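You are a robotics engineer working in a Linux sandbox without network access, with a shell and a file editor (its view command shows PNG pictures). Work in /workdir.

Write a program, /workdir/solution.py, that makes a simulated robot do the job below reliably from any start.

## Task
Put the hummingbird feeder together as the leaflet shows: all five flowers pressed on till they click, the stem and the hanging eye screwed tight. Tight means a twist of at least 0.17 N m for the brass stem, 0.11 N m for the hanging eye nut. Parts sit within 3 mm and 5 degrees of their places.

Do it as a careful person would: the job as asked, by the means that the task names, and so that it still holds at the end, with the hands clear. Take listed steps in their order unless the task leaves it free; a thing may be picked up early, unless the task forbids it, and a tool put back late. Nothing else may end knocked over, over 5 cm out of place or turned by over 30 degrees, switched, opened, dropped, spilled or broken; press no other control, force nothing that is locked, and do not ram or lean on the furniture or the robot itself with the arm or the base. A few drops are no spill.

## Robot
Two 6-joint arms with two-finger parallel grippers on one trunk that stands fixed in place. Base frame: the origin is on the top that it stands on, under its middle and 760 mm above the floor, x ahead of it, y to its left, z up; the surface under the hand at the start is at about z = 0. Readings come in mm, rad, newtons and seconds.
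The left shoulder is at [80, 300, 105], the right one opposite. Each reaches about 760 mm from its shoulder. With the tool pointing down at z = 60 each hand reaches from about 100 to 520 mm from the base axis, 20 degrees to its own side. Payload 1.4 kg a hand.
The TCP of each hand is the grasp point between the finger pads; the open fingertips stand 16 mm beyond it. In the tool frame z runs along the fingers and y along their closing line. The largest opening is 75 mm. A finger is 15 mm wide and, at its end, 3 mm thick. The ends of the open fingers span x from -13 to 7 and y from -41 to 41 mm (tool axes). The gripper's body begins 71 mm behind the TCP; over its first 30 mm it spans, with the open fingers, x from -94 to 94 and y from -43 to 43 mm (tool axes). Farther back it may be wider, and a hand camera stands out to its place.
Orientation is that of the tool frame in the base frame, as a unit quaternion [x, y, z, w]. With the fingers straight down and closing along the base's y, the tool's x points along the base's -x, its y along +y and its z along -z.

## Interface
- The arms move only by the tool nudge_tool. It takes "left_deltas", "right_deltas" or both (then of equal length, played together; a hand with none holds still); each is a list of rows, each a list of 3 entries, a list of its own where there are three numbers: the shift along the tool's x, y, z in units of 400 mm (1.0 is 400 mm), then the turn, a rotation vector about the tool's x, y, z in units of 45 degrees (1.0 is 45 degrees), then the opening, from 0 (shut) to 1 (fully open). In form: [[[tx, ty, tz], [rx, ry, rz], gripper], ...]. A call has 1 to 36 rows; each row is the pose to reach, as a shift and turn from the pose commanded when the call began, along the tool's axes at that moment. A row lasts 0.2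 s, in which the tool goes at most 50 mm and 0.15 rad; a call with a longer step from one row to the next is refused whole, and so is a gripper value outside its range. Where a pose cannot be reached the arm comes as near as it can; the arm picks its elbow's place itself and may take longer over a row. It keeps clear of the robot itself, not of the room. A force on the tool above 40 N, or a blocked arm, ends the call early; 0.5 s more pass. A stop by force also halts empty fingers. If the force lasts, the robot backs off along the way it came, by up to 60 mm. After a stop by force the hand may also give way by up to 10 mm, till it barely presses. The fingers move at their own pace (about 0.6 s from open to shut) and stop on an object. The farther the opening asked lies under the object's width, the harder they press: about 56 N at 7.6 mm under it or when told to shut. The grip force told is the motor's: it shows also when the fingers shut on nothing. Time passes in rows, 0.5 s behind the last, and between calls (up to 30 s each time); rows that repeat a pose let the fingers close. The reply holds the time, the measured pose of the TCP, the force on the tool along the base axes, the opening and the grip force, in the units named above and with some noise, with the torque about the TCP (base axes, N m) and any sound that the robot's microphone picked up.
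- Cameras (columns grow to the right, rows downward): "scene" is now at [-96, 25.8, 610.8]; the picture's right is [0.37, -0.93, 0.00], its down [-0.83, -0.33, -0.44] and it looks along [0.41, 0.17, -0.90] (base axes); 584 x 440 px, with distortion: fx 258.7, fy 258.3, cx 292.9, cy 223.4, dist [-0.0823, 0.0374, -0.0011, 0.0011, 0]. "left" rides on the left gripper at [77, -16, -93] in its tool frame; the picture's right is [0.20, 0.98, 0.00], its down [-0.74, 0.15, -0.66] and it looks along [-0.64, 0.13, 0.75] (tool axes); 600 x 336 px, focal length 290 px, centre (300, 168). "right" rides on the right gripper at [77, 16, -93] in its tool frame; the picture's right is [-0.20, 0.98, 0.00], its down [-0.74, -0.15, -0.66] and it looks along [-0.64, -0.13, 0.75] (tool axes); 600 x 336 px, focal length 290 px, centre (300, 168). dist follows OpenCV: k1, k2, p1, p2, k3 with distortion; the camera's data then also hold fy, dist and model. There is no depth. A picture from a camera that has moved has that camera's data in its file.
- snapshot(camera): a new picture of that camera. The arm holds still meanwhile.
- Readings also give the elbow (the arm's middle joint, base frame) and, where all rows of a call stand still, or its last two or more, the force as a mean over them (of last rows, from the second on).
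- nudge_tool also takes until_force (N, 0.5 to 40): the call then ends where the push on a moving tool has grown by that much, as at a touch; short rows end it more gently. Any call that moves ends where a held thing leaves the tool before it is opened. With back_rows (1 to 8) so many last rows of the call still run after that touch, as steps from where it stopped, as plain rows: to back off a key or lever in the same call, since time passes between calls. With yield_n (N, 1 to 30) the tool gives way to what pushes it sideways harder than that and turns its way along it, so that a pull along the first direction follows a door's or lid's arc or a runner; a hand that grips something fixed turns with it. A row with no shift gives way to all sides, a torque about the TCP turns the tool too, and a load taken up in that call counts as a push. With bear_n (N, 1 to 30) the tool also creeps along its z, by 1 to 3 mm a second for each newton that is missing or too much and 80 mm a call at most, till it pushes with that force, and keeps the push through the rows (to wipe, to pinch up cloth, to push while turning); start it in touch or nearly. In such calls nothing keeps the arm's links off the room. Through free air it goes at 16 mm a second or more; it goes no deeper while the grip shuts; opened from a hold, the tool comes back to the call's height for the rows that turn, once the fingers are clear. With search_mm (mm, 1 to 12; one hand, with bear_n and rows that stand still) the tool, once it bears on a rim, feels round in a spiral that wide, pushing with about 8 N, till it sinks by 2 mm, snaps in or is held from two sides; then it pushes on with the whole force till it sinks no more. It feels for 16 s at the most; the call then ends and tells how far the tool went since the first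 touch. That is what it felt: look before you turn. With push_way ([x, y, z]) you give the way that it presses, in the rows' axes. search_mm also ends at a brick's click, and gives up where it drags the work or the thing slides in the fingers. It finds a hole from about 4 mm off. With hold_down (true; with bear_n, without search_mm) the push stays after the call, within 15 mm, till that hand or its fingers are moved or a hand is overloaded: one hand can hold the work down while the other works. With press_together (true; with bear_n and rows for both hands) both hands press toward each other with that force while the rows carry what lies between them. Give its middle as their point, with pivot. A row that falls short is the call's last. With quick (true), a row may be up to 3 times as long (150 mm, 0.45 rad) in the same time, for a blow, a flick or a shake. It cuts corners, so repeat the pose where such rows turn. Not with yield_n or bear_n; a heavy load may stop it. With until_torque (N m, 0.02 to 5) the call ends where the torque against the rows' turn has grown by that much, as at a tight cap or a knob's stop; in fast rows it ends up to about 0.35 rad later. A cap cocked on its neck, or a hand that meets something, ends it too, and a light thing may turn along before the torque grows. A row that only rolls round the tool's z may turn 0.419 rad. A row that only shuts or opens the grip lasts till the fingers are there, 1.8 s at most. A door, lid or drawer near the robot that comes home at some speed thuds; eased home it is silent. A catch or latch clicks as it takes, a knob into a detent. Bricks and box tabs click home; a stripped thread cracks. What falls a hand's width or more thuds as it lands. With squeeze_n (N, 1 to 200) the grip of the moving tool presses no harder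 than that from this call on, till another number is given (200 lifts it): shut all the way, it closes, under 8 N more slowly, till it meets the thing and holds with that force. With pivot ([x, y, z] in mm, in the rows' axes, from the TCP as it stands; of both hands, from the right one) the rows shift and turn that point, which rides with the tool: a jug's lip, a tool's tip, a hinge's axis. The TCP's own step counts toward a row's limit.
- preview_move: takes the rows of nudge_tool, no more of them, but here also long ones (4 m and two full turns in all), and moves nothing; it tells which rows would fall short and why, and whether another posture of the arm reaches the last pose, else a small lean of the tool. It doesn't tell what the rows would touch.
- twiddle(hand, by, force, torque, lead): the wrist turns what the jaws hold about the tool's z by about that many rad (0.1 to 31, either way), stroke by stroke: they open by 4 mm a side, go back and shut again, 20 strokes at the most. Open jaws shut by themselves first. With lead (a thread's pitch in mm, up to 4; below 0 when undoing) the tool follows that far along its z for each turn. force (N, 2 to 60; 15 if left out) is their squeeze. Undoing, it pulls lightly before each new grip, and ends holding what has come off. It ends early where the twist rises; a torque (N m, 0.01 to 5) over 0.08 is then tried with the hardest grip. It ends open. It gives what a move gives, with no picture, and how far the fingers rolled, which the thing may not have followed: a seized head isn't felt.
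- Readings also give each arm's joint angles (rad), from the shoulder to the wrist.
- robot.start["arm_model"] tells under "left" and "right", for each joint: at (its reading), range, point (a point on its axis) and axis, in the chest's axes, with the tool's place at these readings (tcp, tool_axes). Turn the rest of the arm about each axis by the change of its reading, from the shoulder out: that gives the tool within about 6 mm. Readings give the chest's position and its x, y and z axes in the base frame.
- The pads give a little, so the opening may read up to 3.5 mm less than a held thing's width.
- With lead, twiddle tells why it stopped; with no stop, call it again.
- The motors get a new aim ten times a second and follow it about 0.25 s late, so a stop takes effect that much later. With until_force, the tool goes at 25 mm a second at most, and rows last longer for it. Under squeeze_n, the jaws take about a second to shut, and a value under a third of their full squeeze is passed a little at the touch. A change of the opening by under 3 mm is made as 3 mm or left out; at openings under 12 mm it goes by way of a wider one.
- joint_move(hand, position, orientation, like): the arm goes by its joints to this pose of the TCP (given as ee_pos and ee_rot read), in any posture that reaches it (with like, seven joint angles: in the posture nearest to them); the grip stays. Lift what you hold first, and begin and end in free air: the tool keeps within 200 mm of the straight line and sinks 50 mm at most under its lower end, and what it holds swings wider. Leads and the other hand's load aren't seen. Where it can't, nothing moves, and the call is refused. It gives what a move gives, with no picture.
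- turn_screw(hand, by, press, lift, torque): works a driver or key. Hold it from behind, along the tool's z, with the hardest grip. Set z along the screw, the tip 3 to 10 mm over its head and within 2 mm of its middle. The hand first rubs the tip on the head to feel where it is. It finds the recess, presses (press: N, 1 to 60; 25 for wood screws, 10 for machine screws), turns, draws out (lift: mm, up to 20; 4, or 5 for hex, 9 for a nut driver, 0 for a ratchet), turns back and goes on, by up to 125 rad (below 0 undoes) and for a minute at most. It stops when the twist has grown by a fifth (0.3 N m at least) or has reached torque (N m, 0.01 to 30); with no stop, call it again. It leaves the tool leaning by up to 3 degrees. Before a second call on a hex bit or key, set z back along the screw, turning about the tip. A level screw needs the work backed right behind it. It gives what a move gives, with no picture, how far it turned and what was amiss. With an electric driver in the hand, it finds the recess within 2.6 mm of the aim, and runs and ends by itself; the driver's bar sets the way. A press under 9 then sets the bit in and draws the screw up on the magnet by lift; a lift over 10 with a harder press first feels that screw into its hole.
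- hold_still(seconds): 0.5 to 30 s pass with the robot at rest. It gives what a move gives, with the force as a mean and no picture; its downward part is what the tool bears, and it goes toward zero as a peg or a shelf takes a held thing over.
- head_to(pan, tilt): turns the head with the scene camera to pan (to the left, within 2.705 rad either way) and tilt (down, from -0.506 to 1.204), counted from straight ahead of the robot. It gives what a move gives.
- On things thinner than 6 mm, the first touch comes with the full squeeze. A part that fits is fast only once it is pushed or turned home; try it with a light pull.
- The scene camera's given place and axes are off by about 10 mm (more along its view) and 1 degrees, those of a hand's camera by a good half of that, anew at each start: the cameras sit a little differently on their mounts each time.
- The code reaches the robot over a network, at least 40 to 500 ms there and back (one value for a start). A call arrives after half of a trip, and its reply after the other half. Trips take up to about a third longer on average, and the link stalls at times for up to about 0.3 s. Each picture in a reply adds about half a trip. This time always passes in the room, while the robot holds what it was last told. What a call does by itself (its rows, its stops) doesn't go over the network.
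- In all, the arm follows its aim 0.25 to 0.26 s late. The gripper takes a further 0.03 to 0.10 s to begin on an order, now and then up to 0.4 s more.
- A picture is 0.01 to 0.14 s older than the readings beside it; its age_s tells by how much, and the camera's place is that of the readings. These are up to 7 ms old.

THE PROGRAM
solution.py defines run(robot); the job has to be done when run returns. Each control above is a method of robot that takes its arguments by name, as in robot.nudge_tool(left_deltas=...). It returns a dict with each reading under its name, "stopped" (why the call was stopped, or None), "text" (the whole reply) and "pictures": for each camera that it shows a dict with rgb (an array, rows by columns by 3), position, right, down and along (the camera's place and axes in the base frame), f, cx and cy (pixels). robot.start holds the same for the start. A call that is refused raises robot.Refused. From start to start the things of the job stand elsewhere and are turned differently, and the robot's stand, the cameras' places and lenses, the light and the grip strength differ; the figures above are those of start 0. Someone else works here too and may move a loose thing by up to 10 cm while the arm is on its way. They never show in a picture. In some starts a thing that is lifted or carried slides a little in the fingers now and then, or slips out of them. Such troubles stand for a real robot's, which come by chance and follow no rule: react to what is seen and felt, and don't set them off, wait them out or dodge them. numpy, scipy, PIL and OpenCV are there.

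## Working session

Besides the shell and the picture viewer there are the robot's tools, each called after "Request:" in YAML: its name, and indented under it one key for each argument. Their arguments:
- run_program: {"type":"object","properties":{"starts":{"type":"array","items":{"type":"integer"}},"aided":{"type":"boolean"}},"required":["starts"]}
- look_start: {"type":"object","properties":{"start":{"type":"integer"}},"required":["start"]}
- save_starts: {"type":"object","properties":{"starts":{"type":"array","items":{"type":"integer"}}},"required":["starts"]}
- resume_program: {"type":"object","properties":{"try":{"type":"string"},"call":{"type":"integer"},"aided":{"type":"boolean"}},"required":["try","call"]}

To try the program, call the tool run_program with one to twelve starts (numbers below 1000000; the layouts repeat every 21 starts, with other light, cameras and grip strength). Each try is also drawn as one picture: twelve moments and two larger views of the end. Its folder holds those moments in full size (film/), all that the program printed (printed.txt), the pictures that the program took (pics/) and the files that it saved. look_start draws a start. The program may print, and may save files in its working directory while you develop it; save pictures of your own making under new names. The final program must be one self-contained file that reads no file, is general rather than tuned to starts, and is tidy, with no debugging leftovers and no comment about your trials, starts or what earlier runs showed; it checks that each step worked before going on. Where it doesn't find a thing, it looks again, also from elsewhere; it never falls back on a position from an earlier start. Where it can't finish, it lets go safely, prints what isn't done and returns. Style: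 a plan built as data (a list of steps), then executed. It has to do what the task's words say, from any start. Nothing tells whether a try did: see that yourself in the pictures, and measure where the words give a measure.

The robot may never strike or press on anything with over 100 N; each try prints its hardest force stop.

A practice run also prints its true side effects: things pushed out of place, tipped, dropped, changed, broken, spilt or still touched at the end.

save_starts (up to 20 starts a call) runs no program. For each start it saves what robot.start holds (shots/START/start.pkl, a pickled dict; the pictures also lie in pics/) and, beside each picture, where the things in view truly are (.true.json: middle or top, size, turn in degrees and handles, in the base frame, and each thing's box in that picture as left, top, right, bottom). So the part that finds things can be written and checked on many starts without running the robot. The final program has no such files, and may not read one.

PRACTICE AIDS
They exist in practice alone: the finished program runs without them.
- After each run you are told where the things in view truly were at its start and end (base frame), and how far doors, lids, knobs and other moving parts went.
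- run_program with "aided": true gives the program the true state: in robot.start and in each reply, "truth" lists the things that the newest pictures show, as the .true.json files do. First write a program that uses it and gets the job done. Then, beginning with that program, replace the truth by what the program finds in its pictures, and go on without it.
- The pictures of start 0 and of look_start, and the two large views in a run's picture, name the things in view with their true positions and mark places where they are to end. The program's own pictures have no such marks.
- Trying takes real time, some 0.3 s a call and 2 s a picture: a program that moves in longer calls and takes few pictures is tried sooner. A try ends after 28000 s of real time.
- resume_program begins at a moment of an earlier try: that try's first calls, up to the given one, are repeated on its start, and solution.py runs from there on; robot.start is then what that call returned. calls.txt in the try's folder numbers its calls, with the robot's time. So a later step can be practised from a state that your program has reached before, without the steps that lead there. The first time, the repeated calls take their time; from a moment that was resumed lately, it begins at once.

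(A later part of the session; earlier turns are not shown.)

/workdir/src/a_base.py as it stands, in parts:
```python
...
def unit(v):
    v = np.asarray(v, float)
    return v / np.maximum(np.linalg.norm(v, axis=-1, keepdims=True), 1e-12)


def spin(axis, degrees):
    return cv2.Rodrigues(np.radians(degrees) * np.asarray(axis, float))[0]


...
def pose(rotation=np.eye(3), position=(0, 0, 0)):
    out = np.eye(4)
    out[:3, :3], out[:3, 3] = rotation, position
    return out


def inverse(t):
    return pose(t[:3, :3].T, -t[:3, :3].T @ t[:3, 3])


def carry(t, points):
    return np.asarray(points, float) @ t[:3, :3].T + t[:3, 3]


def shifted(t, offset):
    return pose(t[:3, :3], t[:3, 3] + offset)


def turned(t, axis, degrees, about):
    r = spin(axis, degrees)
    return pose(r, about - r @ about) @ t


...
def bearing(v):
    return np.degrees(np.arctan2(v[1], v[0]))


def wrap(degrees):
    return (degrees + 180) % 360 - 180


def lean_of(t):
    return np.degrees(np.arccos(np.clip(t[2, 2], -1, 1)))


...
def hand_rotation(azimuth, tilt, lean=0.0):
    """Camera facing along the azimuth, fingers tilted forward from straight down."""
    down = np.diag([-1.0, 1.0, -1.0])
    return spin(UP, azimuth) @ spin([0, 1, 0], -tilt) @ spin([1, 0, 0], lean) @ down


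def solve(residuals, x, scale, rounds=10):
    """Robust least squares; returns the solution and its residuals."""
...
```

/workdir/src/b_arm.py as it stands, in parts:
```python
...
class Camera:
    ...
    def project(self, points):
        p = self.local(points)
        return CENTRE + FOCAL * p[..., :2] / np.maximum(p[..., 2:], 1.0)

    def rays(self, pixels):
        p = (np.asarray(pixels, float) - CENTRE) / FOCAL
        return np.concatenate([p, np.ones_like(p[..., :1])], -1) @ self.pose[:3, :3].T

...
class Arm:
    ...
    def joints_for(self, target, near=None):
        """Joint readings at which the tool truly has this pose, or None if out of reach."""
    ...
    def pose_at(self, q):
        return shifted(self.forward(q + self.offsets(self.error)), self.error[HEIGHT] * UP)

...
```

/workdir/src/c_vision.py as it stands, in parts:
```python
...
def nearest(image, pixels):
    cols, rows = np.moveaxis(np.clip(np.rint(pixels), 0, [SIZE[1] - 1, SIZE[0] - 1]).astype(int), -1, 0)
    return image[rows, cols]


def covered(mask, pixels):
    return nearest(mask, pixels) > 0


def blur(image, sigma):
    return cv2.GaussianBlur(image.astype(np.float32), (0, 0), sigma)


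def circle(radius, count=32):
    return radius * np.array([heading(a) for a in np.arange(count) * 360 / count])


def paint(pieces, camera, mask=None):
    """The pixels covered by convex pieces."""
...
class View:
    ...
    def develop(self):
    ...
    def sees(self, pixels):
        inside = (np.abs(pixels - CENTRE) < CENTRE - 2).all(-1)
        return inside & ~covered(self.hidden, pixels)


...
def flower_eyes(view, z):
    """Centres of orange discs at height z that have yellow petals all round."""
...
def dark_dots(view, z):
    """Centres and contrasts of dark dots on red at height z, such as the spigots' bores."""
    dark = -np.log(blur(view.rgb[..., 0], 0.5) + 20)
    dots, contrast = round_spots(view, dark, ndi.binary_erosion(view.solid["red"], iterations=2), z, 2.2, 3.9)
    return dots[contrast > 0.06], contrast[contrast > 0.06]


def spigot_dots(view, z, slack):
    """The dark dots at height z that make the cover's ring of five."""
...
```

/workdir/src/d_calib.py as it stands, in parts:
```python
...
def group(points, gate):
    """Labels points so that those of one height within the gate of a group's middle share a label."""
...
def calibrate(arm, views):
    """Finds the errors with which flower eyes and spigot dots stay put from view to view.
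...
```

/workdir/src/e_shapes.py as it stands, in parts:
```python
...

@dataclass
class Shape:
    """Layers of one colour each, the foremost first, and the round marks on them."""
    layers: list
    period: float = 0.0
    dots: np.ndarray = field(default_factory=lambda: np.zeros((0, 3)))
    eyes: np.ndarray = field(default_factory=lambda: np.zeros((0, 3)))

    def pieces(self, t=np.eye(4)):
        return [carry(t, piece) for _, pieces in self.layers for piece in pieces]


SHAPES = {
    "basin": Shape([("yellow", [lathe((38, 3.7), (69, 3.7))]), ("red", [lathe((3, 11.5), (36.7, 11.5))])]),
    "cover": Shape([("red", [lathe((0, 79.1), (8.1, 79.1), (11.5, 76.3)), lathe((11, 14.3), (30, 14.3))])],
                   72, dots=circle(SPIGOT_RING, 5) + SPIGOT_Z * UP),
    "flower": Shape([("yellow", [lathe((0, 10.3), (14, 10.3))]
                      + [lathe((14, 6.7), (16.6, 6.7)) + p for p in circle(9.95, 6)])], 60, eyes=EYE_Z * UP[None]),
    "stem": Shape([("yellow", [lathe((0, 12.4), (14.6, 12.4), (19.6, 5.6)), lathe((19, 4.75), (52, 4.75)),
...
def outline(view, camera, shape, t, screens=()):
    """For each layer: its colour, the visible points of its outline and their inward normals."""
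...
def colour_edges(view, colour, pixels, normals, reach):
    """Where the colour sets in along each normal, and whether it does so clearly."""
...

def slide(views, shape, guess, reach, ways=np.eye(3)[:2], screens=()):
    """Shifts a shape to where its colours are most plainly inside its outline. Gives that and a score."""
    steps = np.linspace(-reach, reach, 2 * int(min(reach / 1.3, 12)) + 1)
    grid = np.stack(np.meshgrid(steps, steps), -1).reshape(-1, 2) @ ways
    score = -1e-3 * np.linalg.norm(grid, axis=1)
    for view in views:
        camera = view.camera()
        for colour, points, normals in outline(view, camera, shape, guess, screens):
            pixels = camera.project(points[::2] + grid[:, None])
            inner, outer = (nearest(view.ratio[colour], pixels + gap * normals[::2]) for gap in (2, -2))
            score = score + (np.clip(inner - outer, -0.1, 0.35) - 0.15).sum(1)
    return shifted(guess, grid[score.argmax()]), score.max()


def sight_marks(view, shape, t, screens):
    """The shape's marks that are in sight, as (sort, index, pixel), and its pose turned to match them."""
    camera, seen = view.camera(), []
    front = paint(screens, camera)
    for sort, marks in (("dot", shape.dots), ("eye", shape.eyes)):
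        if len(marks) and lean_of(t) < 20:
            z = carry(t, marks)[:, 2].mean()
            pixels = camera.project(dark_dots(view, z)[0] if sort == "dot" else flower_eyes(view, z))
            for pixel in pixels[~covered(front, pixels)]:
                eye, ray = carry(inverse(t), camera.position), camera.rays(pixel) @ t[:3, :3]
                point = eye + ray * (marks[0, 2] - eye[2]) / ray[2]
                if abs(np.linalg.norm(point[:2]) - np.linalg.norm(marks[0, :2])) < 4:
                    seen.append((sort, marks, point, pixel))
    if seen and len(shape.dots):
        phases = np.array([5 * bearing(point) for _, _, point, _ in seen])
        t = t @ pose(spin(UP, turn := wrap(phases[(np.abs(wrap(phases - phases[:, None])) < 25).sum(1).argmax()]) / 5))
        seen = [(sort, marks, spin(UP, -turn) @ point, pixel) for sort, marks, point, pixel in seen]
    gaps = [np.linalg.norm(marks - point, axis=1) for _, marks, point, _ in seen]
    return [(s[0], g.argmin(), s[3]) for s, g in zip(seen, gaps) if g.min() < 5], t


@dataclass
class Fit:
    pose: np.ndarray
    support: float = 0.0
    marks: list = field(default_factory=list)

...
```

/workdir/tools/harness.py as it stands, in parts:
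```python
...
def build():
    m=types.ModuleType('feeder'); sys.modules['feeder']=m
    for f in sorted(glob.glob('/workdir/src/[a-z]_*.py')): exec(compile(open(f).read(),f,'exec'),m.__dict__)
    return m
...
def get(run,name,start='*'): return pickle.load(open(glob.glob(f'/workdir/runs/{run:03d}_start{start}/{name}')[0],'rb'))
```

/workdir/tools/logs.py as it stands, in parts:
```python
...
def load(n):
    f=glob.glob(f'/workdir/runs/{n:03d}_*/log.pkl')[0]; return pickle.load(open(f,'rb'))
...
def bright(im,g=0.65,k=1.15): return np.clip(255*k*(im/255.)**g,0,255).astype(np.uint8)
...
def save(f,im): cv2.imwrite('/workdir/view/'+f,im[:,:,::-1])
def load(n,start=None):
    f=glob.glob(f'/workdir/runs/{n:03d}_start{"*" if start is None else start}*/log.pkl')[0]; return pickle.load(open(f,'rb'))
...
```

```bash
cd /workdir; cat > /tmp/t3.py <<'EOF'
import sys; sys.path.insert(0,'/workdir/tools')
from harness import *
from logs import *
F=build(); globals().update({k:v for k,v in F.__dict__.items() if not k.startswith('__')})
for d in sorted(glob.glob('/workdir/runs/02[78]_*')):
    arm,V,T=pickle.load(open(d+'/views.pkl','rb'))
    for v in V: v.develop()
    t0=time.time(); n=calibrate(arm,V[:14]); e1=arm.error.copy(); t1=time.time()-t0
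    QW=[arm.joints_for(pose(hand_rotation(-68+a,12),[190,-25,z])) for z in (60,155) for a in (-60,0,60)]
    A=np.array([arm.pose_at(q) for q in QW])
    # held out scatter
    P=np.concatenate([np.r_[flower_eyes(v,18.5),spigot_dots(v,20.5,4)] for v in V[14:]]); l,m=group(P,6); sc=np.sqrt(((P-m[l])**2).sum(1).mean())
    n2=calibrate(arm,V); B=np.array([arm.pose_at(q) for q in QW]); D=A[:,:3,3]-B[:,:3,3]
    print(d[-9:],n,n2,'%.1fs'%t1,'held-out %.2f'%sc,'z',D[:,2].round(1),'xy spread %.2f'%np.abs(D[:,:2]-D[:,:2].mean(0)).max(),'tilt %.2f'%np.degrees(np.abs(A[:,2,:3]-B[:,2,:3]).max()),e1)
EOF
python /tmp/t3.py
```

```text
27_start1 37 63 2.6s held-out 0.83 z [0.1 0.1 0.1 0.1 0.1 0.1] xy spread 0.51 tilt 0.02 [-0.03  0.29  2.5  -0.18 -2.02 -0.63  5.03  3.26 11.01 -0.32 -0.05 -0.06]
27_start2 33 57 3.2s held-out 0.87 z [-0.1 -0.1 -0.  -0.1 -0.1 -0.1] xy spread 0.66 tilt 0.19 [ 0.03  0.79 -0.31  0.1  -1.81  3.48 -3.3   3.51  6.43 -0.53 -0.35 -0.36]
27_start4 35 60 2.6s held-out 0.94 z [0.5 0.5 0.5 0.5 0.5 0.5] xy spread 0.70 tilt 0.10 [ 0.05  0.4  -3.4  -1.28 -0.55  4.24 -1.48 -3.31  0.53 -0.17 -0.53  0.25]
28_start0 26 45 4.3s held-out 1.54 z [0.5 0.5 0.5 0.5 0.5 0.5] xy spread 0.96 tilt 0.13 [ 0.02  0.7   5.24 -1.18  0.91 -1.09 -2.28  5.19  6.39 -0.28 -0.17  0.4 ]
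8_start14 41 67 2.9s held-out 1.35 z [0.2 0.2 0.2 0.1 0.1 0.1] xy spread 0.60 tilt 0.04 [ 0.16  0.11  0.88 -0.77  3.09  1.24  1.19 -9.17  4.92  0.06 -0.14  0.03]
8_start16 39 63 2.9s held-out 0.91 z [0.6 0.6 0.6 0.6 0.6 0.6] xy spread 0.28 tilt 0.03 [-0.38 -0.14 -2.13  1.5  -0.04  0.34 -2.99 -8.11 -0.51 -0.1  -0.1  -0.23]
8_start17 34 59 2.7s held-out 0.98 z [0. 0. 0. 0. 0. 0.] xy spread 0.14 tilt 0.04 [-0.08 -0.15  2.56 -0.   -0.76 -2.69 -3.33 -2.7  16.88 -0.67  0.09  0.16]
8_start19 41 63 3.6s held-out 0.82 z [-0.4 -0.4 -0.4 -0.4 -0.4 -0.4] xy spread 0.19 tilt 0.11 [ 0.01 -0.26  1.8   0.34  0.29 -1.72  1.41  4.58 -5.55  0.17 -0.48 -0.43]
28_start9 34 63 2.8s held-out 0.94 z [0.3 0.3 0.3 0.3 0.3 0.3] xy spread 0.46 tilt 0.08 [ 0.39 -0.52 -0.48  1.12 -2.38  0.25 -3.24  5.49 -5.39 -0.1  -0.53  0.65]
```

```bash
cd /workdir; python - <<'EOF'
s=open('src/e_shapes.py').read()
a=s.index('def slide(')
head=s[:a]
head=head.replace('''@dataclass
class Shape:
    """Layers of one colour each, the foremost first, and the round marks on them."""
    layers: list
    period: float = 0.0
    dots: np.ndarray = field(default_factory=lambda: np.zeros((0, 3)))
    eyes: np.ndarray = field(default_factory=lambda: np.zeros((0, 3)))
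''','''@dataclass
class Shape:
    """Layers of one colour each, the foremost first, the angle at which it repeats, and its round marks."""
    layers: list
    period: float = 0.0
    marks: dict = field(default_factory=dict)
''').replace('72, dots=circle(SPIGOT_RING, 5) + SPIGOT_Z * UP)','72, {"dot": circle(SPIGOT_RING, 5) + SPIGOT_Z * UP})').replace('60, eyes=EYE_Z * UP[None]),','60,\n                    {"eye": EYE_Z * UP[None]}),')
tail='''def slide(views, shape, guess, reach, ways=np.eye(3)[:2], screens=()):
    """Shifts a shape to where its colours are most plainly inside its outline. Gives that and a score."""
    steps = np.linspace(-reach, reach, 2 * int(min(reach / 1.3, 12)) + 1)
    grid = np.stack(np.meshgrid(steps, steps), -1).reshape(-1, 2) @ ways
    score = -1e-3 * np.linalg.norm(grid, axis=1)
    for view in views:
        camera = view.camera()
        for colour, points, normals in outline(view, camera, shape, guess, screens):
            pixels = camera.project(points[::2] + grid[:, None])
            inner, outer = (nearest(view.ratio[colour], pixels + gap * normals[::2]) for gap in (2, -2))
            score = score + (np.clip(inner - outer, -0.1, 0.35) - 0.12).sum(1)
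    return shifted(guess, grid[score.argmax()]), score.max()


def sight_marks(view, shape, t, screens):
    """Round marks seen where the shape may have them, as (sort, place on the shape, pixel)."""
    camera, seen = view.camera(), []
    front = paint(screens, camera)
    for sort, marks in shape.marks.items() if lean_of(t) < 20 else ():
        z = carry(t, marks)[:, 2].mean()
        pixels = camera.project(dark_dots(view, z)[0] if sort == "dot" else flower_eyes(view, z))
        for pixel in pixels[~covered(front, pixels)]:
            eye, ray = carry(inverse(t), camera.position), camera.rays(pixel) @ t[:3, :3]
            place = eye + ray * (marks[0, 2] - eye[2]) / ray[2]
            if abs(np.linalg.norm(place[:2]) - np.linalg.norm(marks[0, :2])) < 4:
                seen.append((sort, place, pixel))
    return seen


def match_marks(views, shape, t, screens):
    """For each view its marks as (sort, index, pixel), and the turn of the shape that matches them."""
    seen = [sight_marks(view, shape, t, screens) for view in views]
    phases, turn = np.array([5 * bearing(place) for own in seen for _, place, _ in own]), 0.0
    if len(phases) and "dot" in shape.marks:
        turn = wrap(phases[(np.abs(wrap(phases - phases[:, None])) < 25).sum(1).argmax()]) / 5
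    matches = [[] for _ in views]
    for own, matched in zip(seen, matches):
        for sort, place, pixel in own:
            gaps = np.linalg.norm(shape.marks[sort] - spin(UP, -turn) @ place, axis=1)
            if gaps.min() < 5:
                matched.append((sort, gaps.argmin(), pixel))
    return matches, turn


@dataclass
class Fit:
    """A pose, the share of the outline that has an edge there, and the marks seen as (sort, index)."""
    pose: np.ndarray
    support: float = 0.0
    marks: set = field(default_factory=set)


def fit(views, shape, t, spread, pivot=np.zeros(3), axes=np.eye(3), screens=()):
    """Moves a shape till its outline lies on the views' colour edges and its marks on those seen.

    The spread tells how far its pivot may be off along and about the axes (0: not at all).
    """
    spread, cameras, matches = np.array(spread, float), [view.camera() for view in views], [[] for _ in views]
    free, pivot = np.nonzero(spread)[0], carry(t, pivot)

    def placed(x):
        full = np.zeros(6)
        full[free] = x
        return shifted(turned(t, axes @ full[3:], 1, pivot), axes @ full[:3])

    def misses(x, found):
        now = placed(x)
        return np.concatenate([((camera.project(carry(now, rows[:, :3])) - rows[:, 3:5]) * rows[:, 5:]).sum(1)
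                               for camera, rows in zip(cameras, found)])

    x = np.zeros(len(free))
    for stage, reach in enumerate((4, 3, 2, 2)):
        if stage == 2:
            matches, turn = match_marks(views, shape, placed(x), screens)
            t = t @ pose(spin(UP, turn))
        edges, both, total = [], [], 0
        for view, camera, matched in zip(views, cameras, matches):
            rows = []
            for colour, points, normals in outline(view, camera, shape, placed(x), screens):
                pixels, good = colour_edges(view, colour, camera.project(points), normals, reach)
                rows.append(np.c_[carry(inverse(placed(x)), points), pixels, normals][good])
                total += len(points)
            edges.append(np.concatenate(rows))
            rows += [np.tile([np.r_[shape.marks[sort][index], pixel, way] for way in np.eye(2)], (12, 1))
                     for sort, index, pixel in matched]
            both.append(np.concatenate(rows))
        if sum(map(len, edges)) < 12:
            return Fit(t)
        x, _ = solve(lambda x: np.r_[misses(x, both), x / spread[free]], x, 0.3 * reach, 5)
    return Fit(placed(x), (np.abs(misses(x, edges)) < 1.2).sum() / total,
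               {(sort, index) for matched in matches for sort, index, _ in matched})


'''
open('src/e_shapes.py','w').write(head+tail)
open('src/f_find.py','w').write('''# ---------------------------------------------------------------- finding the parts

@dataclass
class Kind:
    """What is known of a part: how to know it, how it may lie and how it is held."""
    count: int
    colour: str
    core: float
    radius: float
    leans: tuple
    grip: float
    width: float
    squeeze: float


KINDS = {
    "basin": Kind(1, "red", core=14, radius=11.5, leans=(0,), grip=27, width=23.4, squeeze=30),
    "cover": Kind(1, "red", core=8, radius=79, leans=(0,), grip=22, width=28.6, squeeze=30),
    "flower": Kind(5, "yellow", core=10, radius=13, leans=(0, 66, 180), grip=15.3, width=31, squeeze=30),
    "stem": Kind(1, "yellow", core=8, radius=11, leans=(0, 92), grip=57.5, width=21, squeeze=200),
    "cup": Kind(1, "red", core=14, radius=20, leans=(0, 90, 180), grip=19, width=44.8, squeeze=15),
    "nut": Kind(1, "yellow", core=7, radius=11, leans=(0, 90), grip=9, width=22.8, squeeze=30),
}
ZONE = np.stack(np.meshgrid(np.arange(70, 500, 2.0), np.arange(-260, 560, 2.0), [0.0], indexing="ij"), -1)[:, :, 0]
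PLAIN = 0.5


@dataclass(eq=False)
class Thing:
    kind: str
    pose: np.ndarray

    def core(self):
        return carry(self.pose, KINDS[self.kind].core * UP)


def faces(piece):
    return np.unique(ConvexHull(piece).equations.round(4), axis=0)


def outside(planes, points):
    """How far points lie outside a convex piece, at least."""
    return (points @ planes[:, :3].T + planes[:, 3]).max(-1)


@lru_cache
def cloud(kind):
    """Points that fill a part."""
    points = [circle(74, 96) + 28 * UP] if kind == "basin" else []
    for piece in SHAPES[kind].pieces():
        steps = [np.linspace(a, b, int((b - a) / 5) + 3) for a, b in zip(piece.min(0), piece.max(0))]
        grid = np.stack(np.meshgrid(*steps), -1).reshape(-1, 3)
        points += [piece, grid[outside(faces(piece), grid) < 0.01]]
    return np.concatenate(points)


def foot(kind, t):
    """The height of a part's lowest point."""
    return carry(t, cloud(kind))[:, 2].min()


@lru_cache
def rests(kind, lean):
    """The poses in which a part rests on the table with this lean, its core over the origin."""
    period, poses = SHAPES[kind].period, []
    for roll in np.arange(4) * period / 4 if period else [0]:
        t = pose(spin([0, 1, 0], lean) @ spin(UP, roll))
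        t = shifted(t, -Thing(kind, t).core() * [1, 1, 0] - foot(kind, t) * UP)
        poses += [pose(spin(UP, turn)) @ t for turn in (range(0, 360, 5) if 0 < lean < 180 else [0])]
    return np.array(poses)


def lumps(views, colour, z):
    """Middles and radii of the places at height z that have the colour from wherever they are seen."""
    cells, hits, misses = ZONE + z * UP, 0, 0
    for view in views:
        camera = view.camera()
        pixels = camera.project(cells)
        seen = view.sees(pixels) & (np.linalg.norm(cells - camera.position, axis=-1) < 480)
        hits = hits + (seen & covered(view.solid[colour], pixels))
        misses = misses + (seen & ~covered(view.solid["red"] | view.solid["yellow"], pixels))
    depth = blur(2 * ndi.distance_transform_edt(ndi.binary_fill_holes((hits >= 2) & (hits > 2.5 * misses))), 0.8)
    peaks = (depth == ndi.maximum_filter(depth, 13)) & (depth > 3)
    return list(zip(cells[peaks], depth[peaks]))


def facing(views, point, count=4):
    """The nearest views that show a point."""
    showing = [v for v in views if v.sees(v.camera().project(point + circle(12, 6))).all()]
    return sorted(showing, key=lambda v: np.linalg.norm(v.camera().position - point))[:count]


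def guesses(views, kind, place):
    """For each way to rest, the pose near a place that best matches the views, with its score."""
    points = cloud(kind)[::max(1, len(cloud(kind)) // 150)]
    for lean in KINDS[kind].leans:
        poses = pose(position=place) @ rests(kind, lean)
        spots = points @ poses[:, :3, :3].transpose(0, 2, 1) + poses[:, None, :3, 3]
        tint = sum(np.minimum(nearest(v.ratio[KINDS[kind].colour], v.camera().project(spots)), 0.7) for v in views)
        t, score = slide(views, SHAPES[kind], poses[tint.sum(1).argmax()], 6 + KINDS[kind].radius / 6)
        yield score, kind, t


def refine(views, kind, t, rise):
    """Fits a resting part, whose height may be off by the rise."""
    shape = SHAPES[kind]
    roll = 20 if shape.period else 0
    if 30 < lean_of(t) < 150:
        side = unit(np.cross(UP, t[:3, 2]))
        return fit(views, shape, t, [5, 5, rise, roll, rise, 10], KINDS[kind].core * UP,
                   np.array([np.cross(side, UP), side, UP]).T)
    return fit(views, shape, t, [5, 5, rise, 0, 0, roll])


def find(views, wanted, floor=2.0):
    """The parts that rest at about the floor's height, at most as many of each kind as wanted."""
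    fits = []
    for colour in ("red", "yellow"):
        for middle, radius in lumps(views, colour, floor + 11):
            near = facing(views, middle)
            kinds = [k for k in wanted if KINDS[k].colour == colour and 0.3 < radius / KINDS[k].radius < 2]
            found = [g for k in kinds if len(near) > 1 for g in guesses(near, k, middle - 11 * UP) if g[0] > 0]
            for _, kind, t in sorted(found, key=lambda g: -g[0])[:2]:
                fits.append((kind, refine(near, kind, t, 3)))
    things = []
    for kind, found in sorted(fits, key=lambda f: -f[1].support):
        thing = Thing(kind, found.pose)
        apart = all(np.linalg.norm(carry(t.pose, cloud(t.kind)) - thing.core(), axis=1).min() > 8 for t in things)
        if found.support > PLAIN and apart and sum(t.kind == kind for t in things) < wanted[kind]:
            things.append(thing)
            thing.support = found.support
    return things, fits


''')
EOF
cat > tools/tfind.py <<'EOF'
import sys; sys.path.insert(0,'/workdir/tools')
from harness import *
from logs import *
F=build(); globals().update({k:v for k,v in F.__dict__.items() if not k.startswith('__')})
MID={'basin':34.5,'cover':15,'flower':8.3,'stem':49,'cup':13.8,'nut':20.3}
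for d in sorted(glob.glob('/workdir/runs/02[78]_*')):
    if len(sys.argv)>1 and d.split('start')[-1] not in sys.argv[1:]: continue
    arm,V,T=pickle.load(open(d+'/views.pkl','rb')); V=V[:14]
    for v in V: v.develop()
    t0=time.time(); things,fits=find(V,{k:v.count for k,v in KINDS.items()}); print(d[-9:],len(things),'%.1fs'%(time.time()-t0),len(fits))
    for t in sorted(things,key=lambda t:t.kind):
        m=carry(t.pose,MID[t.kind]*UP); tr=min(T['flowers'].values(),key=lambda f:np.linalg.norm(f['centre']-m)) if t.kind=='flower' else T[t.kind]
        print(f'   {t.kind} s{t.support:.2f} err {(m-tr["centre"]).round(0)} foot {foot(t.kind,t.pose):.1f} lean {lean_of(t.pose):.0f}/{tr["tilt"]}',end=';')
    print('\n   others',[(k,round(float(f.support),2),f.pose[:3,3].round().astype(int).tolist()) for k,f in fits if f.support>0.35 and not any(t.pose is f.pose for t in things)])
EOF
python tools/tfind.py 1 2 0
```

```text
27_start1 8 1.8s 21
   basin s0.80 err [-9. -2.  3.] foot 6.4 lean 0/0;   cover s0.95 err [-10.   1.   0.] foot 0.0 lean 0/0;   cup s0.73 err [-9.  1. -2.] foot 2.0 lean 0/0;   flower s0.89 err [-10.   0.  -1.] foot 3.6 lean 0/0;   flower s0.89 err [-10.   0.  -2.] foot 3.1 lean 0/0;   flower s0.84 err [-10.  -0.  -2.] foot 3.1 lean 0/0;   nut s0.83 err [-9. -0. -1.] foot 3.0 lean 0/0;   stem s0.79 err [-9.  0. -2.] foot 1.3 lean 92/92;
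   others [('cup', 0.55, [387, 250, 33]), ('flower', 0.42, [248, 145, 15]), ('flower', 0.4, [249, 196, 12]), ('flower', 0.39, [255, 274, 13]), ('flower', 0.41, [321, 201, 27]), ('stem', 0.36, [380, 185, 13]), ('nut', 0.48, [390, 176, 14]), ('nut', 0.65, [422, 130, 16])]
27_start2 9 1.8s 23
   basin s0.75 err [-2. -1.  2.] foot 5.0 lean 0/0;   cover s0.69 err [-1.  4.  0.] foot 0.0 lean 0/0;   cup s0.55 err [-1.  3. -6.] foot -2.2 lean 0/0;   flower s0.90 err [-3.  1. -2.] foot 2.5 lean 0/0;   flower s0.77 err [-2.  1. -3.] foot 1.9 lean 0/0;   flower s0.72 err [-2.  1. -3.] foot 1.5 lean 0/0;   flower s0.72 err [-2.  1. -3.] foot 1.4 lean 0/0;   nut s0.67 err [-2.  1. -4.] foot 0.1 lean 88/90;   stem s0.65 err [-1.  1. -4.] foot -1.0 lean 91/92;
   others [('cup', 0.45, [394, 277, 29]), ('flower', 0.77, [266, 141, 2]), ('flower', 0.39, [262, 133, 13]), ('flower', 0.5, [310, 285, 13]), ('flower', 0.52, [326, 202, 27]), ('nut', 0.48, [419, 214, 12])]
28_start0 9 1.7s 23
   basin s0.69 err [-26.  -3.   5.] foot 8.1 lean 0/0;   cover s0.91 err [-21.   1.  -0.] foot -0.4 lean 0/0;   cup s0.52 err [-24.  -1.   1.] foot 5.3 lean 0/0;   flower s0.92 err [-24.   1.   2.] foot 6.5 lean 0/0;   flower s0.78 err [-24.   0.   0.] foot 4.8 lean 0/0;   flower s0.65 err [-25.  -0.  -2.] foot 3.0 lean 0/0;   flower s0.60 err [-25.  -1.  -2.] foot 2.2 lean 0/0;   flower s0.57 err [-24.  -1.  -1.] foot 4.0 lean 0/0;   stem s0.66 err [-24.  -2.   0.] foot 4.4 lean 0/0;
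   others [('cup', 0.41, [262, 240, 25]), ('flower', 0.46, [155, 133, 23]), ('nut', 0.49, [276, 140, 5])]
```

```bash
cd /workdir; cat > /tmp/t4.py <<'EOF'
import sys; sys.path.insert(0,'/workdir/tools')
from harness import *
from logs import *
F=build(); globals().update({k:v for k,v in F.__dict__.items() if not k.startswith('__')})
arm,V,T=get(27,'views.pkl',1); V=V[:14]
for v in V: v.develop()
for c in ('red','yellow'):
    for m,r in lumps(V,c,13): print(c,m,r,len(facing(V,m)))
ims=[]
for i,v in enumerate(V):
    im=bright(v.rgb).copy()
    for c,col in (('red',(0,255,255)),('yellow',(0,0,255))):
        im[v.solid[c]&~ndi.binary_erosion(v.solid[c])]=col
    im=im[::-1,::-1].copy(); cv2.putText(im,str(i),(5,25),0,1,(255,255,255),2); ims.append(cv2.resize(im,None,fx=.75,fy=.75,interpolation=cv2.INTER_AREA))
save('a.png',grid(ims,4))
EOF
python /tmp/t4.py
```

```text
red [ 262. -124.   13.] 10.48136 4
red [320. 426.  13.] 69.03693 4
red [388. 250.  13.] 19.843979 4
yellow [254. 138.  13.] 8.717799 4
yellow [254. 200.  13.] 8.732587 4
yellow [254. 268.  13.] 7.543529 4
yellow [320. 200.  13.] 12.707919 4
yellow [320. 262.  13.] 13.433261 3
yellow [322. 138.  13.] 9.036816 4
yellow [390. 172.  13.] 5.5113106 4
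yellow [418. 136.  13.] 9.912553 4
```

View /workdir/view/a.png

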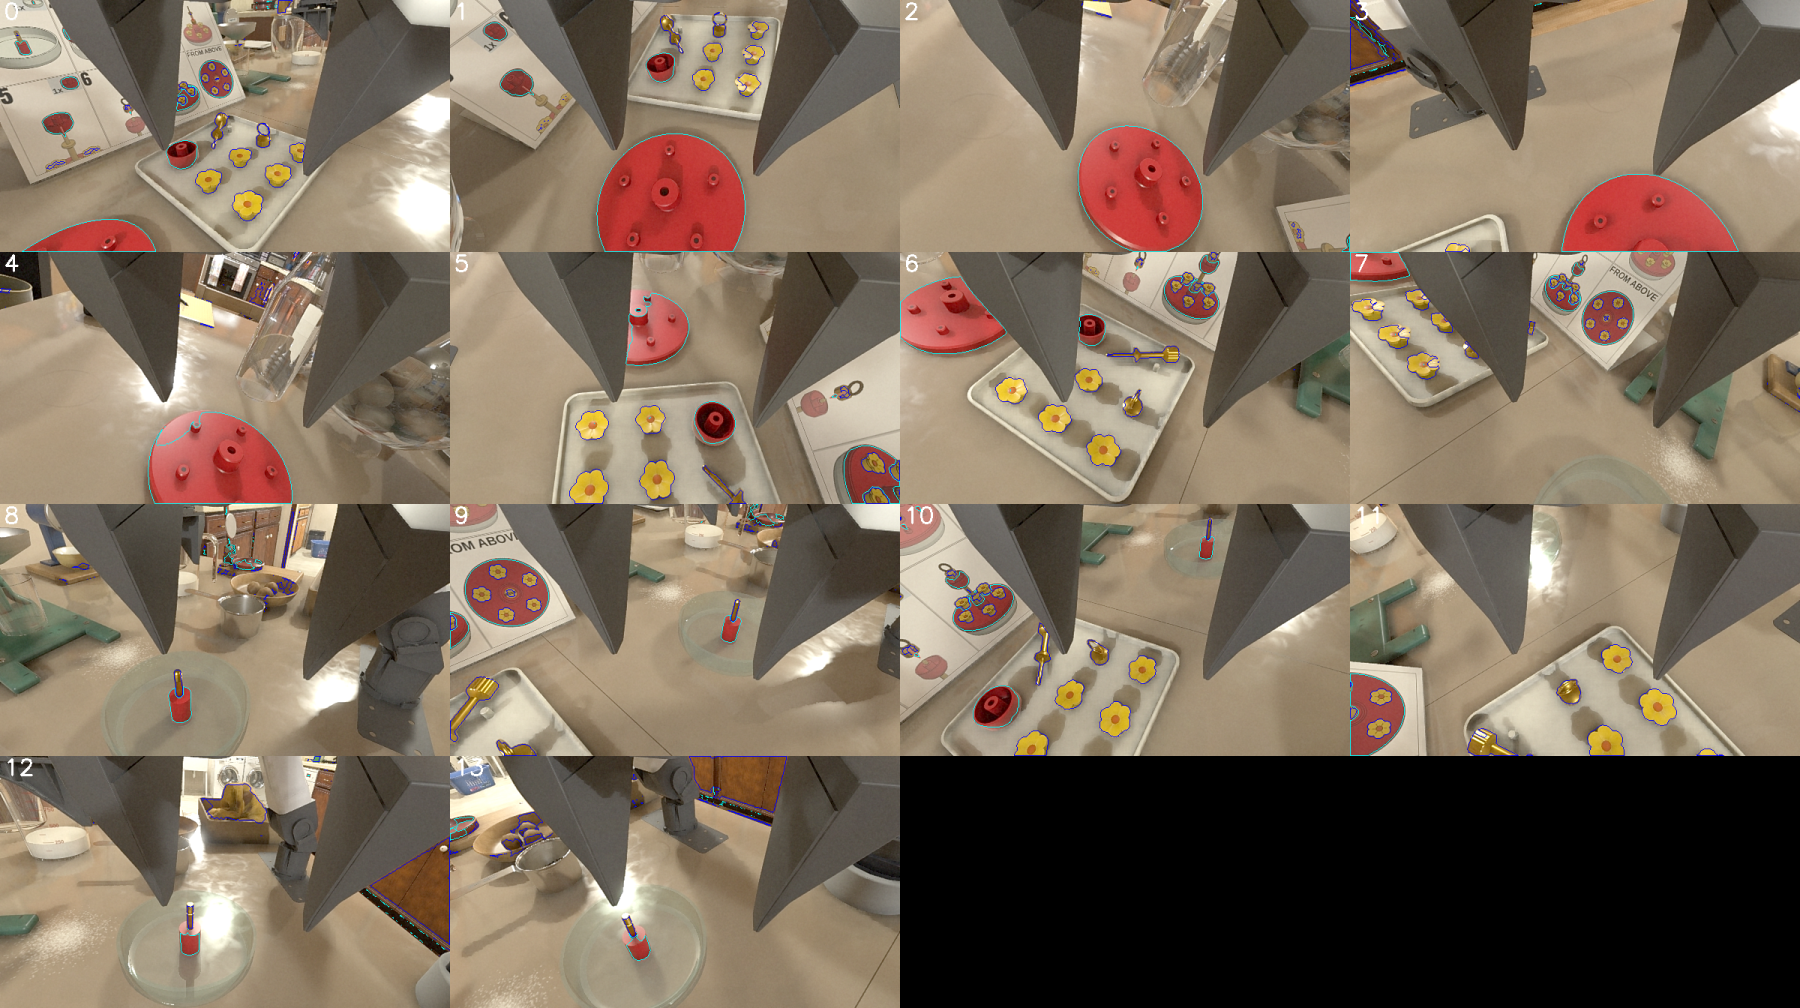

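```bash
cd /workdir; cat > /tmp/t5.py <<'EOF'
import sys; sys.path.insert(0,'/workdir/tools')
from harness import *
from logs import *
F=build(); globals().update({k:v for k,v in F.__dict__.items() if not k.startswith('__')})
for run,st in ((27,1),(28,0)):
  arm,V,T=get(run,'views.pkl',st)
  for v in V: v.develop()
  fl=np.array(sorted(T['flowers']))
  for i,v in enumerate(V):
    P=flower_eyes(v,18.5); out=[]
    for p in P:
        k=np.linalg.norm(fl-p,axis=1).argmin(); out.append(f'{k}:{(p-fl[k])[:2].round(1)}')
    print(i,len(spigot_dots(v,20.5,4)),*out)
arm,V,T=get(27,'views.pkl',1); V=V[:14]
for v in V: v.develop()
cells, hits, misses = ZONE + 13 * UP, 0, 0
for view in V:
        camera = view.camera(); pixels = camera.project(cells)
        seen = view.sees(pixels) & (np.linalg.norm(cells - camera.position, axis=-1) < 480)
        hits = hits + (seen & covered(view.solid['yellow'], pixels))
        misses = misses + (seen & ~covered(view.solid["red"] | view.solid["yellow"], pixels))
im=np.stack([hits*40,misses*30,255*((hits >= 2) & (hits > 2.5 * misses))],-1).clip(0,255).astype(np.uint8)[70:200,170:290]
save('a.png',cv2.resize(im[::-1,::-1],None,fx=5,fy=5,interpolation=0))
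EOF
python /tmp/t5.py
```

```text
0 0 2:[-10.3   0.5] 4:[-10.7   0.7] 1:[-10.2   0.4] 3:[-10.5   0.7]
1 5 4:[-10.3   2.9] 3:[-10.    3.3]
2 5
3 0
4 3
5 0 1:[-9.9 -0.3] 3:[-9.7 -0.2] 2:[-10.   -0.3] 4:[-9.8 -0.2]
6 3 0:[-10.5  -1. ] 1:[-10.6  -1. ] 3:[-10.6  -0.8] 2:[-10.7  -1.1] 3:[236.9 -74.3]
7 0 4:[-10.7  -1.9]
8 0
9 0 3:[ 201.6 -134.5]
10 0 1:[-10.2   0.4] 0:[-9.9  0.3] 3:[-10.4   0.7] 3:[220.1 -58.4]
11 0 1:[-9.6  0.6] 3:[-9.3  0.9] 0:[-9.3  0.5]
12 0
13 0
14 5 4:[-11.5   2. ]
15 3
16 0 1:[-9.6 -0.5] 2:[-9.8 -0.3] 3:[-9.6 -0.3] 4:[-9.8 -0.1]
17 3 2:[-11.3   0.4] 4:[-11.4   0.6] 1:[-11.1   0.4] 0:[-10.8   0.4] 3:[-11.2   0.7]
18 0 2:[-9.9  0.6] 4:[-10.1   0.8] 1:[-9.7  0.5] 3:[-9.8  0.8] 0:[-9.4  0.3]
0 0 4:[-23.   -0.5] 3:[-23.5  -1. ]
1 3
2 3
3 5 1:[-22.5   0.4] 4:[-22.5  -0.3]
4 3
5 0 0:[-24.9  -1.3] 3:[-24.8  -2.2] 1:[-23.8  -1.4] 4:[-23.8  -2.3]
6 0 3:[-25.2  -2. ] 3:[291.4 -49.2]
7 0 3:[ 310.4 -142.7]
8 0
9 0 3:[ 241.9 -129.5] 3:[273.8 -65.1] 3:[ 317.8 -120.7]
10 0 3:[-23.7  -0.2] 2:[-24.6   0.1] 3:[307.8 -42.2] 3:[267.3 -23.3]
11 0 1:[-22.9   0.7] 4:[-22.6   0.1] 3:[-23.4  -0.2] 0:[-23.7   0.4]
12 0
13 0
14 4
15 0
16 0 0:[-22.1  -0. ] 2:[-23.2  -0.1] 1:[-21.    0.4] 3:[-22.2  -0.6] 4:[-20.9  -0.3]
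17 0 4:[-23.9  -0.8] 3:[-24.6  -1.1] 0:[-24.8  -0.3] 2:[-25.4  -0.9]
18 0 4:[-21.8   1.5] 1:[-21.7   2. ] 3:[-23.    2.2] 0:[-22.4   2.5] 2:[-23.4   3.6]
```

View /workdir/view/a.png

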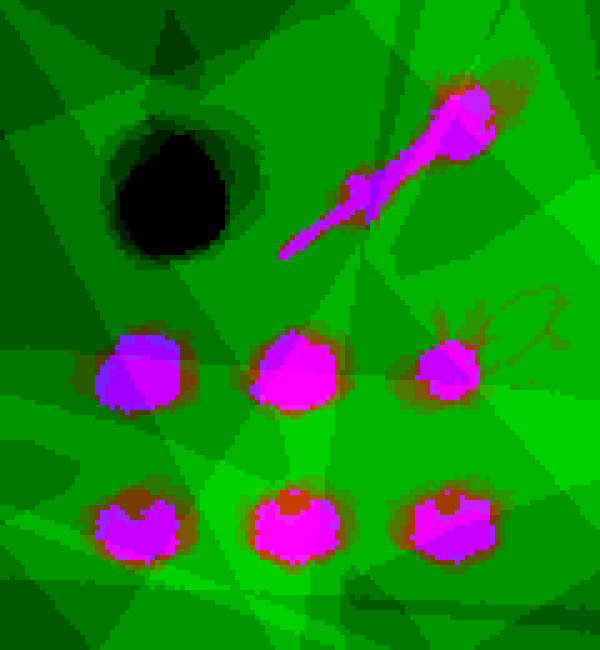

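```bash
cd /workdir; python - <<'EOF'
s=open('src/e_shapes.py').read()
a=s.index('def sight_marks(')
s=s[:a]+'''def sight_marks(view, shape, t, screens):
    """The shape's marks that are in sight, as (sort, index, pixel), and its turn that matches them."""
    camera, seen, turn = view.camera(), [], 0.0
    front = paint(screens, camera)
    for sort, marks in shape.marks.items() if lean_of(t) < 20 else ():
        z = carry(t, marks)[:, 2].mean()
        pixels = camera.project(dark_dots(view, z)[0] if sort == "dot" else flower_eyes(view, z))
        for pixel in pixels[~covered(front, pixels)]:
            eye, ray = carry(inverse(t), camera.position), camera.rays(pixel) @ t[:3, :3]
            place = eye + ray * (marks[0, 2] - eye[2]) / ray[2]
            if abs(np.linalg.norm(place[:2]) - np.linalg.norm(marks[0, :2])) < 4:
                seen.append((sort, place, pixel))
    if seen and "dot" in shape.marks:
        phases = np.array([5 * bearing(place) for _, place, _ in seen])
        turn = wrap(phases[(np.abs(wrap(phases - phases[:, None])) < 25).sum(1).argmax()]) / 5
    gaps = [np.linalg.norm(shape.marks[sort] - spin(UP, -turn) @ place, axis=1) for sort, place, _ in seen]
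    return [(sort, gap.argmin(), pixel) for (sort, _, pixel), gap in zip(seen, gaps) if gap.min() < 5], turn


@dataclass
class Fit:
    """A pose, the share of the outline that has an edge there, and the marks seen as (sort, index)."""
    pose: np.ndarray
    support: float = 0.0
    marks: tuple = ()


def fit(view, shape, t, spread, pivot=np.zeros(3), axes=np.eye(3), screens=()):
    """Moves a shape till its outline lies on the view's colour edges and its marks on those seen.

    The spread tells how far its pivot may be off along and about the axes (0: not at all).
    """
    spread, camera, marks = np.array(spread, float), view.camera(), []
    free, pivot = np.nonzero(spread)[0], carry(t, pivot)

    def placed(x):
        full = np.zeros(6)
        full[free] = x
        return shifted(turned(t, axes @ full[3:], 1, pivot), axes @ full[:3])

    def residuals(x):
        miss = camera.project(carry(placed(x), found[:, :3])) - found[:, 3:5]
        return np.r_[(miss * found[:, 5:]).sum(1), x / spread[free]]

    x = np.zeros(len(free))
    for stage, reach in enumerate((4, 3, 2, 2)):
        if stage == 2:
            marks, turn = sight_marks(view, shape, placed(x), screens)
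            t = t @ pose(spin(UP, turn))
        found, total = [], 0
        for colour, points, normals in outline(view, camera, shape, placed(x), screens):
            edges, good = colour_edges(view, colour, camera.project(points), normals, reach)
            found.append(np.c_[carry(inverse(placed(x)), points), edges, normals][good])
            total += len(points)
        count = sum(map(len, found))
        if count < 12:
            return Fit(t)
        found = np.concatenate(found + [[np.r_[shape.marks[sort][index], pixel, way] for way in np.eye(2)] * 12
                                        for sort, index, pixel in marks])
        x, r = solve(residuals, x, 0.3 * reach, 5)
    return Fit(placed(x), (np.abs(r[:count]) < 1.2).sum() / total, tuple(mark[:2] for mark in marks))


'''
s=s.replace('''def slide(views, shape, guess, reach, ways=np.eye(3)[:2], screens=()):
    """Shifts a shape to where its colours are most plainly inside its outline. Gives that and a score."""''','''def slide(views, shape, guess, reach, ways=np.eye(3)[:2], screens=()):
    """Shifts a shape to where its colours are most plainly inside its outline; gives that and a score."""''')
open('src/e_shapes.py','w').write(s)
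s=open('src/f_find.py').read()
a=s.index('def guesses(')
s=s[:a]+'''def guesses(views, kind, place):
    """For each way to rest, the pose near a place that best matches the views, with its score."""
    points = cloud(kind)[::max(1, len(cloud(kind)) // 150)]
    for lean in KINDS[kind].leans:
        poses = pose(position=place) @ rests(kind, lean)
        spots = points @ poses[:, :3, :3].transpose(0, 2, 1) + poses[:, None, :3, 3]
        tint = sum(np.minimum(nearest(v.ratio[KINDS[kind].colour], v.camera().project(spots)), 0.7) for v in views)
        t, score = slide(views, SHAPES[kind], poses[tint.sum(1).argmax()], 8 + KINDS[kind].radius / 6)
        yield score, kind, t


def refine(view, kind, t, reach):
    """Fits a part that rests at a known height, within a reach of where it is thought to be."""
    shape = SHAPES[kind]
    t, _ = slide([view], shape, t, reach)
    spread = [5, 5, 0, 0, 0, 20 if shape.period or lying(t) else 0]
    return fit(view, shape, t, spread, KINDS[kind].core * UP)


def locate(views, kind, t):
    """Fits a part in each view and takes its place from where the lines of sight meet."""
    fits = sorted(((refine(view, kind, t, 4), view) for view in views), key=lambda pair: -pair[0].support)
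    best, matrix, vector = fits[0][0], np.zeros((3, 3)), np.zeros(3)
    for found, view in fits:
        core = Thing(kind, found.pose).core()
        sight = core - view.camera().position
        weight = found.support ** 4 / (sight @ sight) * (1.001 * np.eye(3) - np.outer(unit(sight), unit(sight)))
        matrix, vector = matrix + weight, vector + weight @ core
    if not fits[1][0].support:
        return Fit(t)
    t = shifted(best.pose, np.linalg.solve(matrix, vector) - Thing(kind, best.pose).core())
    return Fit(t, (best.support + fits[1][0].support) / 2)


def find(views, wanted, floor=2.0):
    """The parts that rest at about the floor's height, at most as many of each kind as wanted."""
    fits = []
    for colour in ("red", "yellow"):
        for middle, radius in lumps(views, colour, floor + 11):
            near = facing(views, middle)
            kinds = [k for k in wanted if KINDS[k].colour == colour and 0.3 < radius / KINDS[k].radius < 2]
            found = [g for k in kinds if len(near) > 1 for g in guesses(near, k, middle - 11 * UP) if g[0] > 0]
            for _, kind, t in sorted(found, key=lambda g: -g[0])[:3]:
                fits.append((kind, locate(near, kind, t)))
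    things = []
    for kind, found in sorted(fits, key=lambda f: -f[1].support):
        thing = Thing(kind, found.pose)
        apart = all(np.linalg.norm(carry(t.pose, cloud(t.kind)) - thing.core(), axis=1).min() > 8 for t in things)
        if found.support > PLAIN and apart and sum(t.kind == kind for t in things) < wanted[kind]:
            things.append(thing)
            thing.support = found.support
    return things, fits


'''
s=s.replace('hits > 2.5 * misses','hits > 1.4 * misses').replace('''def faces(piece):''','''def lying(t):
    return 20 < lean_of(t) < 160


def faces(piece):''')
open('src/f_find.py','w').write(s)
EOF
sed -i 's/f.support>0.35/f.support>0.5/; s/err {(m-tr\["centre"\]).round(0)} //' tools/tfind.py; python tools/tfind.py
```

```text
27_start1 10 2.4s 30
   basin s0.90 foot 5.8 lean 0/0;   cover s0.81 foot -1.4 lean 0/0;   cup s0.92 foot 2.6 lean 0/0;   flower s0.98 foot 2.9 lean 0/0;   flower s0.97 foot 3.6 lean 0/0;   flower s0.97 foot 3.6 lean 0/0;   flower s0.97 foot 3.5 lean 0/0;   flower s0.92 foot 3.2 lean 0/0;   nut s0.90 foot 3.3 lean 0/0;   stem s0.87 foot 1.9 lean 92/92;
   others [('cup', 0.67, [386, 250, 33]), ('cup', 0.58, [371, 249, 19]), ('flower', 0.55, [260, 275, 12]), ('nut', 0.5, [390, 177, 16]), ('nut', 0.5, [398, 163, -1]), ('nut', 0.71, [423, 130, 16]), ('flower', 0.55, [411, 130, 11])]
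27_start2 10 2.3s 31
   basin s0.87 foot 4.6 lean 0/0;   cover s0.91 foot -3.2 lean 0/0;   cup s0.59 foot -2.1 lean 0/0;   flower s0.98 foot 2.5 lean 0/0;   flower s0.97 foot 1.2 lean 0/0;   flower s0.93 foot 2.2 lean 0/0;   flower s0.88 foot 1.3 lean 0/0;   flower s0.87 foot 0.8 lean 0/0;   nut s0.69 foot 0.7 lean 90/90;   stem s0.87 foot -0.4 lean 92/92;
   others [('cup', 0.59, [393, 277, 29]), ('flower', 0.53, [258, 270, 14]), ('flower', 0.52, [323, 268, 12]), ('flower', 0.68, [320, 276, 31]), ('flower', 0.74, [326, 203, 28]), ('nut', 0.64, [392, 158, 9]), ('nut', 0.73, [416, 214, 15])]
27_start4 10 2.2s 28
   basin s0.85 foot 8.1 lean 0/0;   cover s0.94 foot -2.7 lean 0/0;   cup s0.87 foot 1.6 lean 0/0;   flower s0.96 foot 3.9 lean 0/0;   flower s0.95 foot 3.1 lean 0/0;   flower s0.95 foot 3.2 lean 0/0;   flower s0.94 foot 1.7 lean 0/0;   flower s0.87 foot 2.6 lean 0/0;   nut s0.89 foot 3.4 lean 0/0;   stem s0.95 foot 2.8 lean 0/0;
   others [('cup', 0.69, [412, 266, 30]), ('flower', 0.57, [283, 125, 12]), ('nut', 0.51, [283, 197, 2]), ('flower', 0.56, [288, 262, 15]), ('flower', 0.51, [280, 262, 26]), ('flower', 0.51, [350, 256, 10]), ('flower', 0.56, [417, 199, 10]), ('flower', 0.61, [409, 203, 24]), ('nut', 0.68, [413, 138, 2]), ('flower', 0.51, [406, 130, 8])]
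28_start0 10 3.0s 32
   basin s0.89 foot 8.1 lean 0/0;   cover s0.72 foot 0.7 lean 0/0;   cup s0.84 foot 3.3 lean 0/0;   flower s0.97 foot 3.9 lean 0/0;   flower s0.96 foot 4.1 lean 0/0;   flower s0.94 foot 4.6 lean 0/0;   flower s0.84 foot 5.8 lean 0/0;   flower s0.57 foot 2.8 lean 0/0;   nut s0.86 foot 3.7 lean 0/0;   stem s0.86 foot 4.9 lean 0/0;
   others [('cup', 0.69, [276, 236, 35]), ('cup', 0.54, [268, 248, 21]), ('flower', 0.55, [193, 263, 12]), ('flower', 0.59, [200, 263, 25]), ('nut', 0.62, [276, 140, 5])]
8_start14 10 2.4s 27
   basin s0.85 foot 7.1 lean 0/0;   cover s0.89 foot -1.1 lean 0/0;   cup s0.78 foot 1.2 lean 0/0;   flower s0.96 foot 2.2 lean 0/0;   flower s0.95 foot 1.9 lean 0/0;   flower s0.95 foot 1.6 lean 0/0;   flower s0.94 foot 3.2 lean 0/0;   flower s0.93 foot 2.5 lean 0/0;   nut s0.87 foot 2.8 lean 90/90;   stem s0.87 foot 2.7 lean 0/0;
   others [('cup', 0.68, [398, 233, 32]), ('flower', 0.53, [274, 138, 14]), ('flower', 0.52, [259, 267, 14]), ('flower', 0.59, [325, 197, 30]), ('flower', 0.6, [336, 118, 10]), ('flower', 0.57, [337, 252, 25]), ('nut', 0.68, [397, 138, 3]), ('stem', 0.61, [389, 135, 12])]
8_start16 10 2.6s 31
   basin s0.92 foot 6.0 lean 0/0;   cover s0.68 foot -2.4 lean 0/0;   cup s0.64 foot 0.4 lean 0/0;   flower s0.98 foot 2.0 lean 0/0;   flower s0.96 foot 2.7 lean 0/0;   flower s0.95 foot 1.9 lean 0/0;   flower s0.94 foot 1.3 lean 0/0;   flower s0.92 foot 1.5 lean 0/0;   nut s0.78 foot 0.7 lean 0/0;   stem s0.79 foot 1.0 lean 92/92;
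   others [('cup', 0.62, [414, 221, 30]), ('cup', 0.58, [399, 215, 18]), ('flower', 0.52, [278, 252, 25]), ('flower', 0.74, [339, 187, 29]), ('nut', 0.51, [395, 126, 15])]
8_start17 10 2.2s 28
   basin s0.85 foot 8.0 lean 0/0;   cover s0.88 foot -1.1 lean 0/0;   cup s0.71 foot 1.3 lean 0/0;   flower s0.97 foot 2.4 lean 0/0;   flower s0.96 foot 4.1 lean 0/0;   flower s0.95 foot 3.4 lean 0/0;   flower s0.95 foot 2.5 lean 0/0;   flower s0.92 foot 1.4 lean 0/0;   nut s0.87 foot 3.2 lean 90/90;   stem s0.85 foot 2.8 lean 0/0;
   others [('cup', 0.55, [397, 271, 32]), ('cup', 0.55, [393, 257, 22]), ('flower', 0.5, [249, 269, 16]), ('flower', 0.63, [334, 195, 29]), ('nut', 0.68, [390, 142, 3]), ('stem', 0.67, [383, 140, 12])]
8_start19 10 2.6s 33
   basin s0.89 foot 4.2 lean 0/0;   cover s0.97 foot -2.1 lean 0/0;   cup s0.68 foot 5.1 lean 180/0;   flower s0.97 foot 2.2 lean 0/0;   flower s0.97 foot 3.0 lean 0/0;   flower s0.96 foot 2.8 lean 0/0;   flower s0.93 foot 2.1 lean 0/0;   flower s0.93 foot 2.6 lean 0/0;   nut s0.84 foot 1.3 lean 90/90;   stem s0.73 foot 2.0 lean 0/0;
   others [('cup', 0.66, [343, 238, 2]), ('cup', 0.52, [327, 243, 20]), ('cup', 0.53, [525, 155, 26]), ('cup', 0.52, [488, 167, 37]), ('flower', 0.51, [208, 202, 27]), ('flower', 0.53, [211, 250, 12]), ('flower', 0.53, [237, 120, 11]), ('flower', 0.56, [232, 122, 19]), ('flower', 0.55, [264, 210, 11]), ('flower', 0.7, [272, 201, 29]), ('flower', 0.53, [280, 264, 13]), ('nut', 0.66, [344, 142, 3])]
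28_start9 10 2.5s 31
   basin s0.77 foot 7.5 lean 0/0;   cover s0.96 foot -2.0 lean 0/0;   cup s0.84 foot 0.9 lean 0/0;   flower s0.99 foot 2.2 lean 0/0;   flower s0.96 foot 3.1 lean 0/0;   flower s0.96 foot 3.6 lean 0/0;   flower s0.92 foot 2.1 lean 0/0;   flower s0.90 foot 3.1 lean 0/0;   nut s0.84 foot 2.6 lean 0/0;   stem s0.81 foot 3.1 lean 92/92;
   others [('cup', 0.74, [355, 243, 32]), ('cup', 0.59, [338, 246, 19]), ('flower', 0.57, [213, 275, 13]), ('flower', 0.59, [218, 269, 25]), ('flower', 0.51, [225, 139, 22]), ('flower', 0.54, [292, 267, 11]), ('flower', 0.51, [285, 152, 11]), ('flower', 0.52, [299, 183, 11]), ('nut', 0.51, [353, 173, 13])]
```

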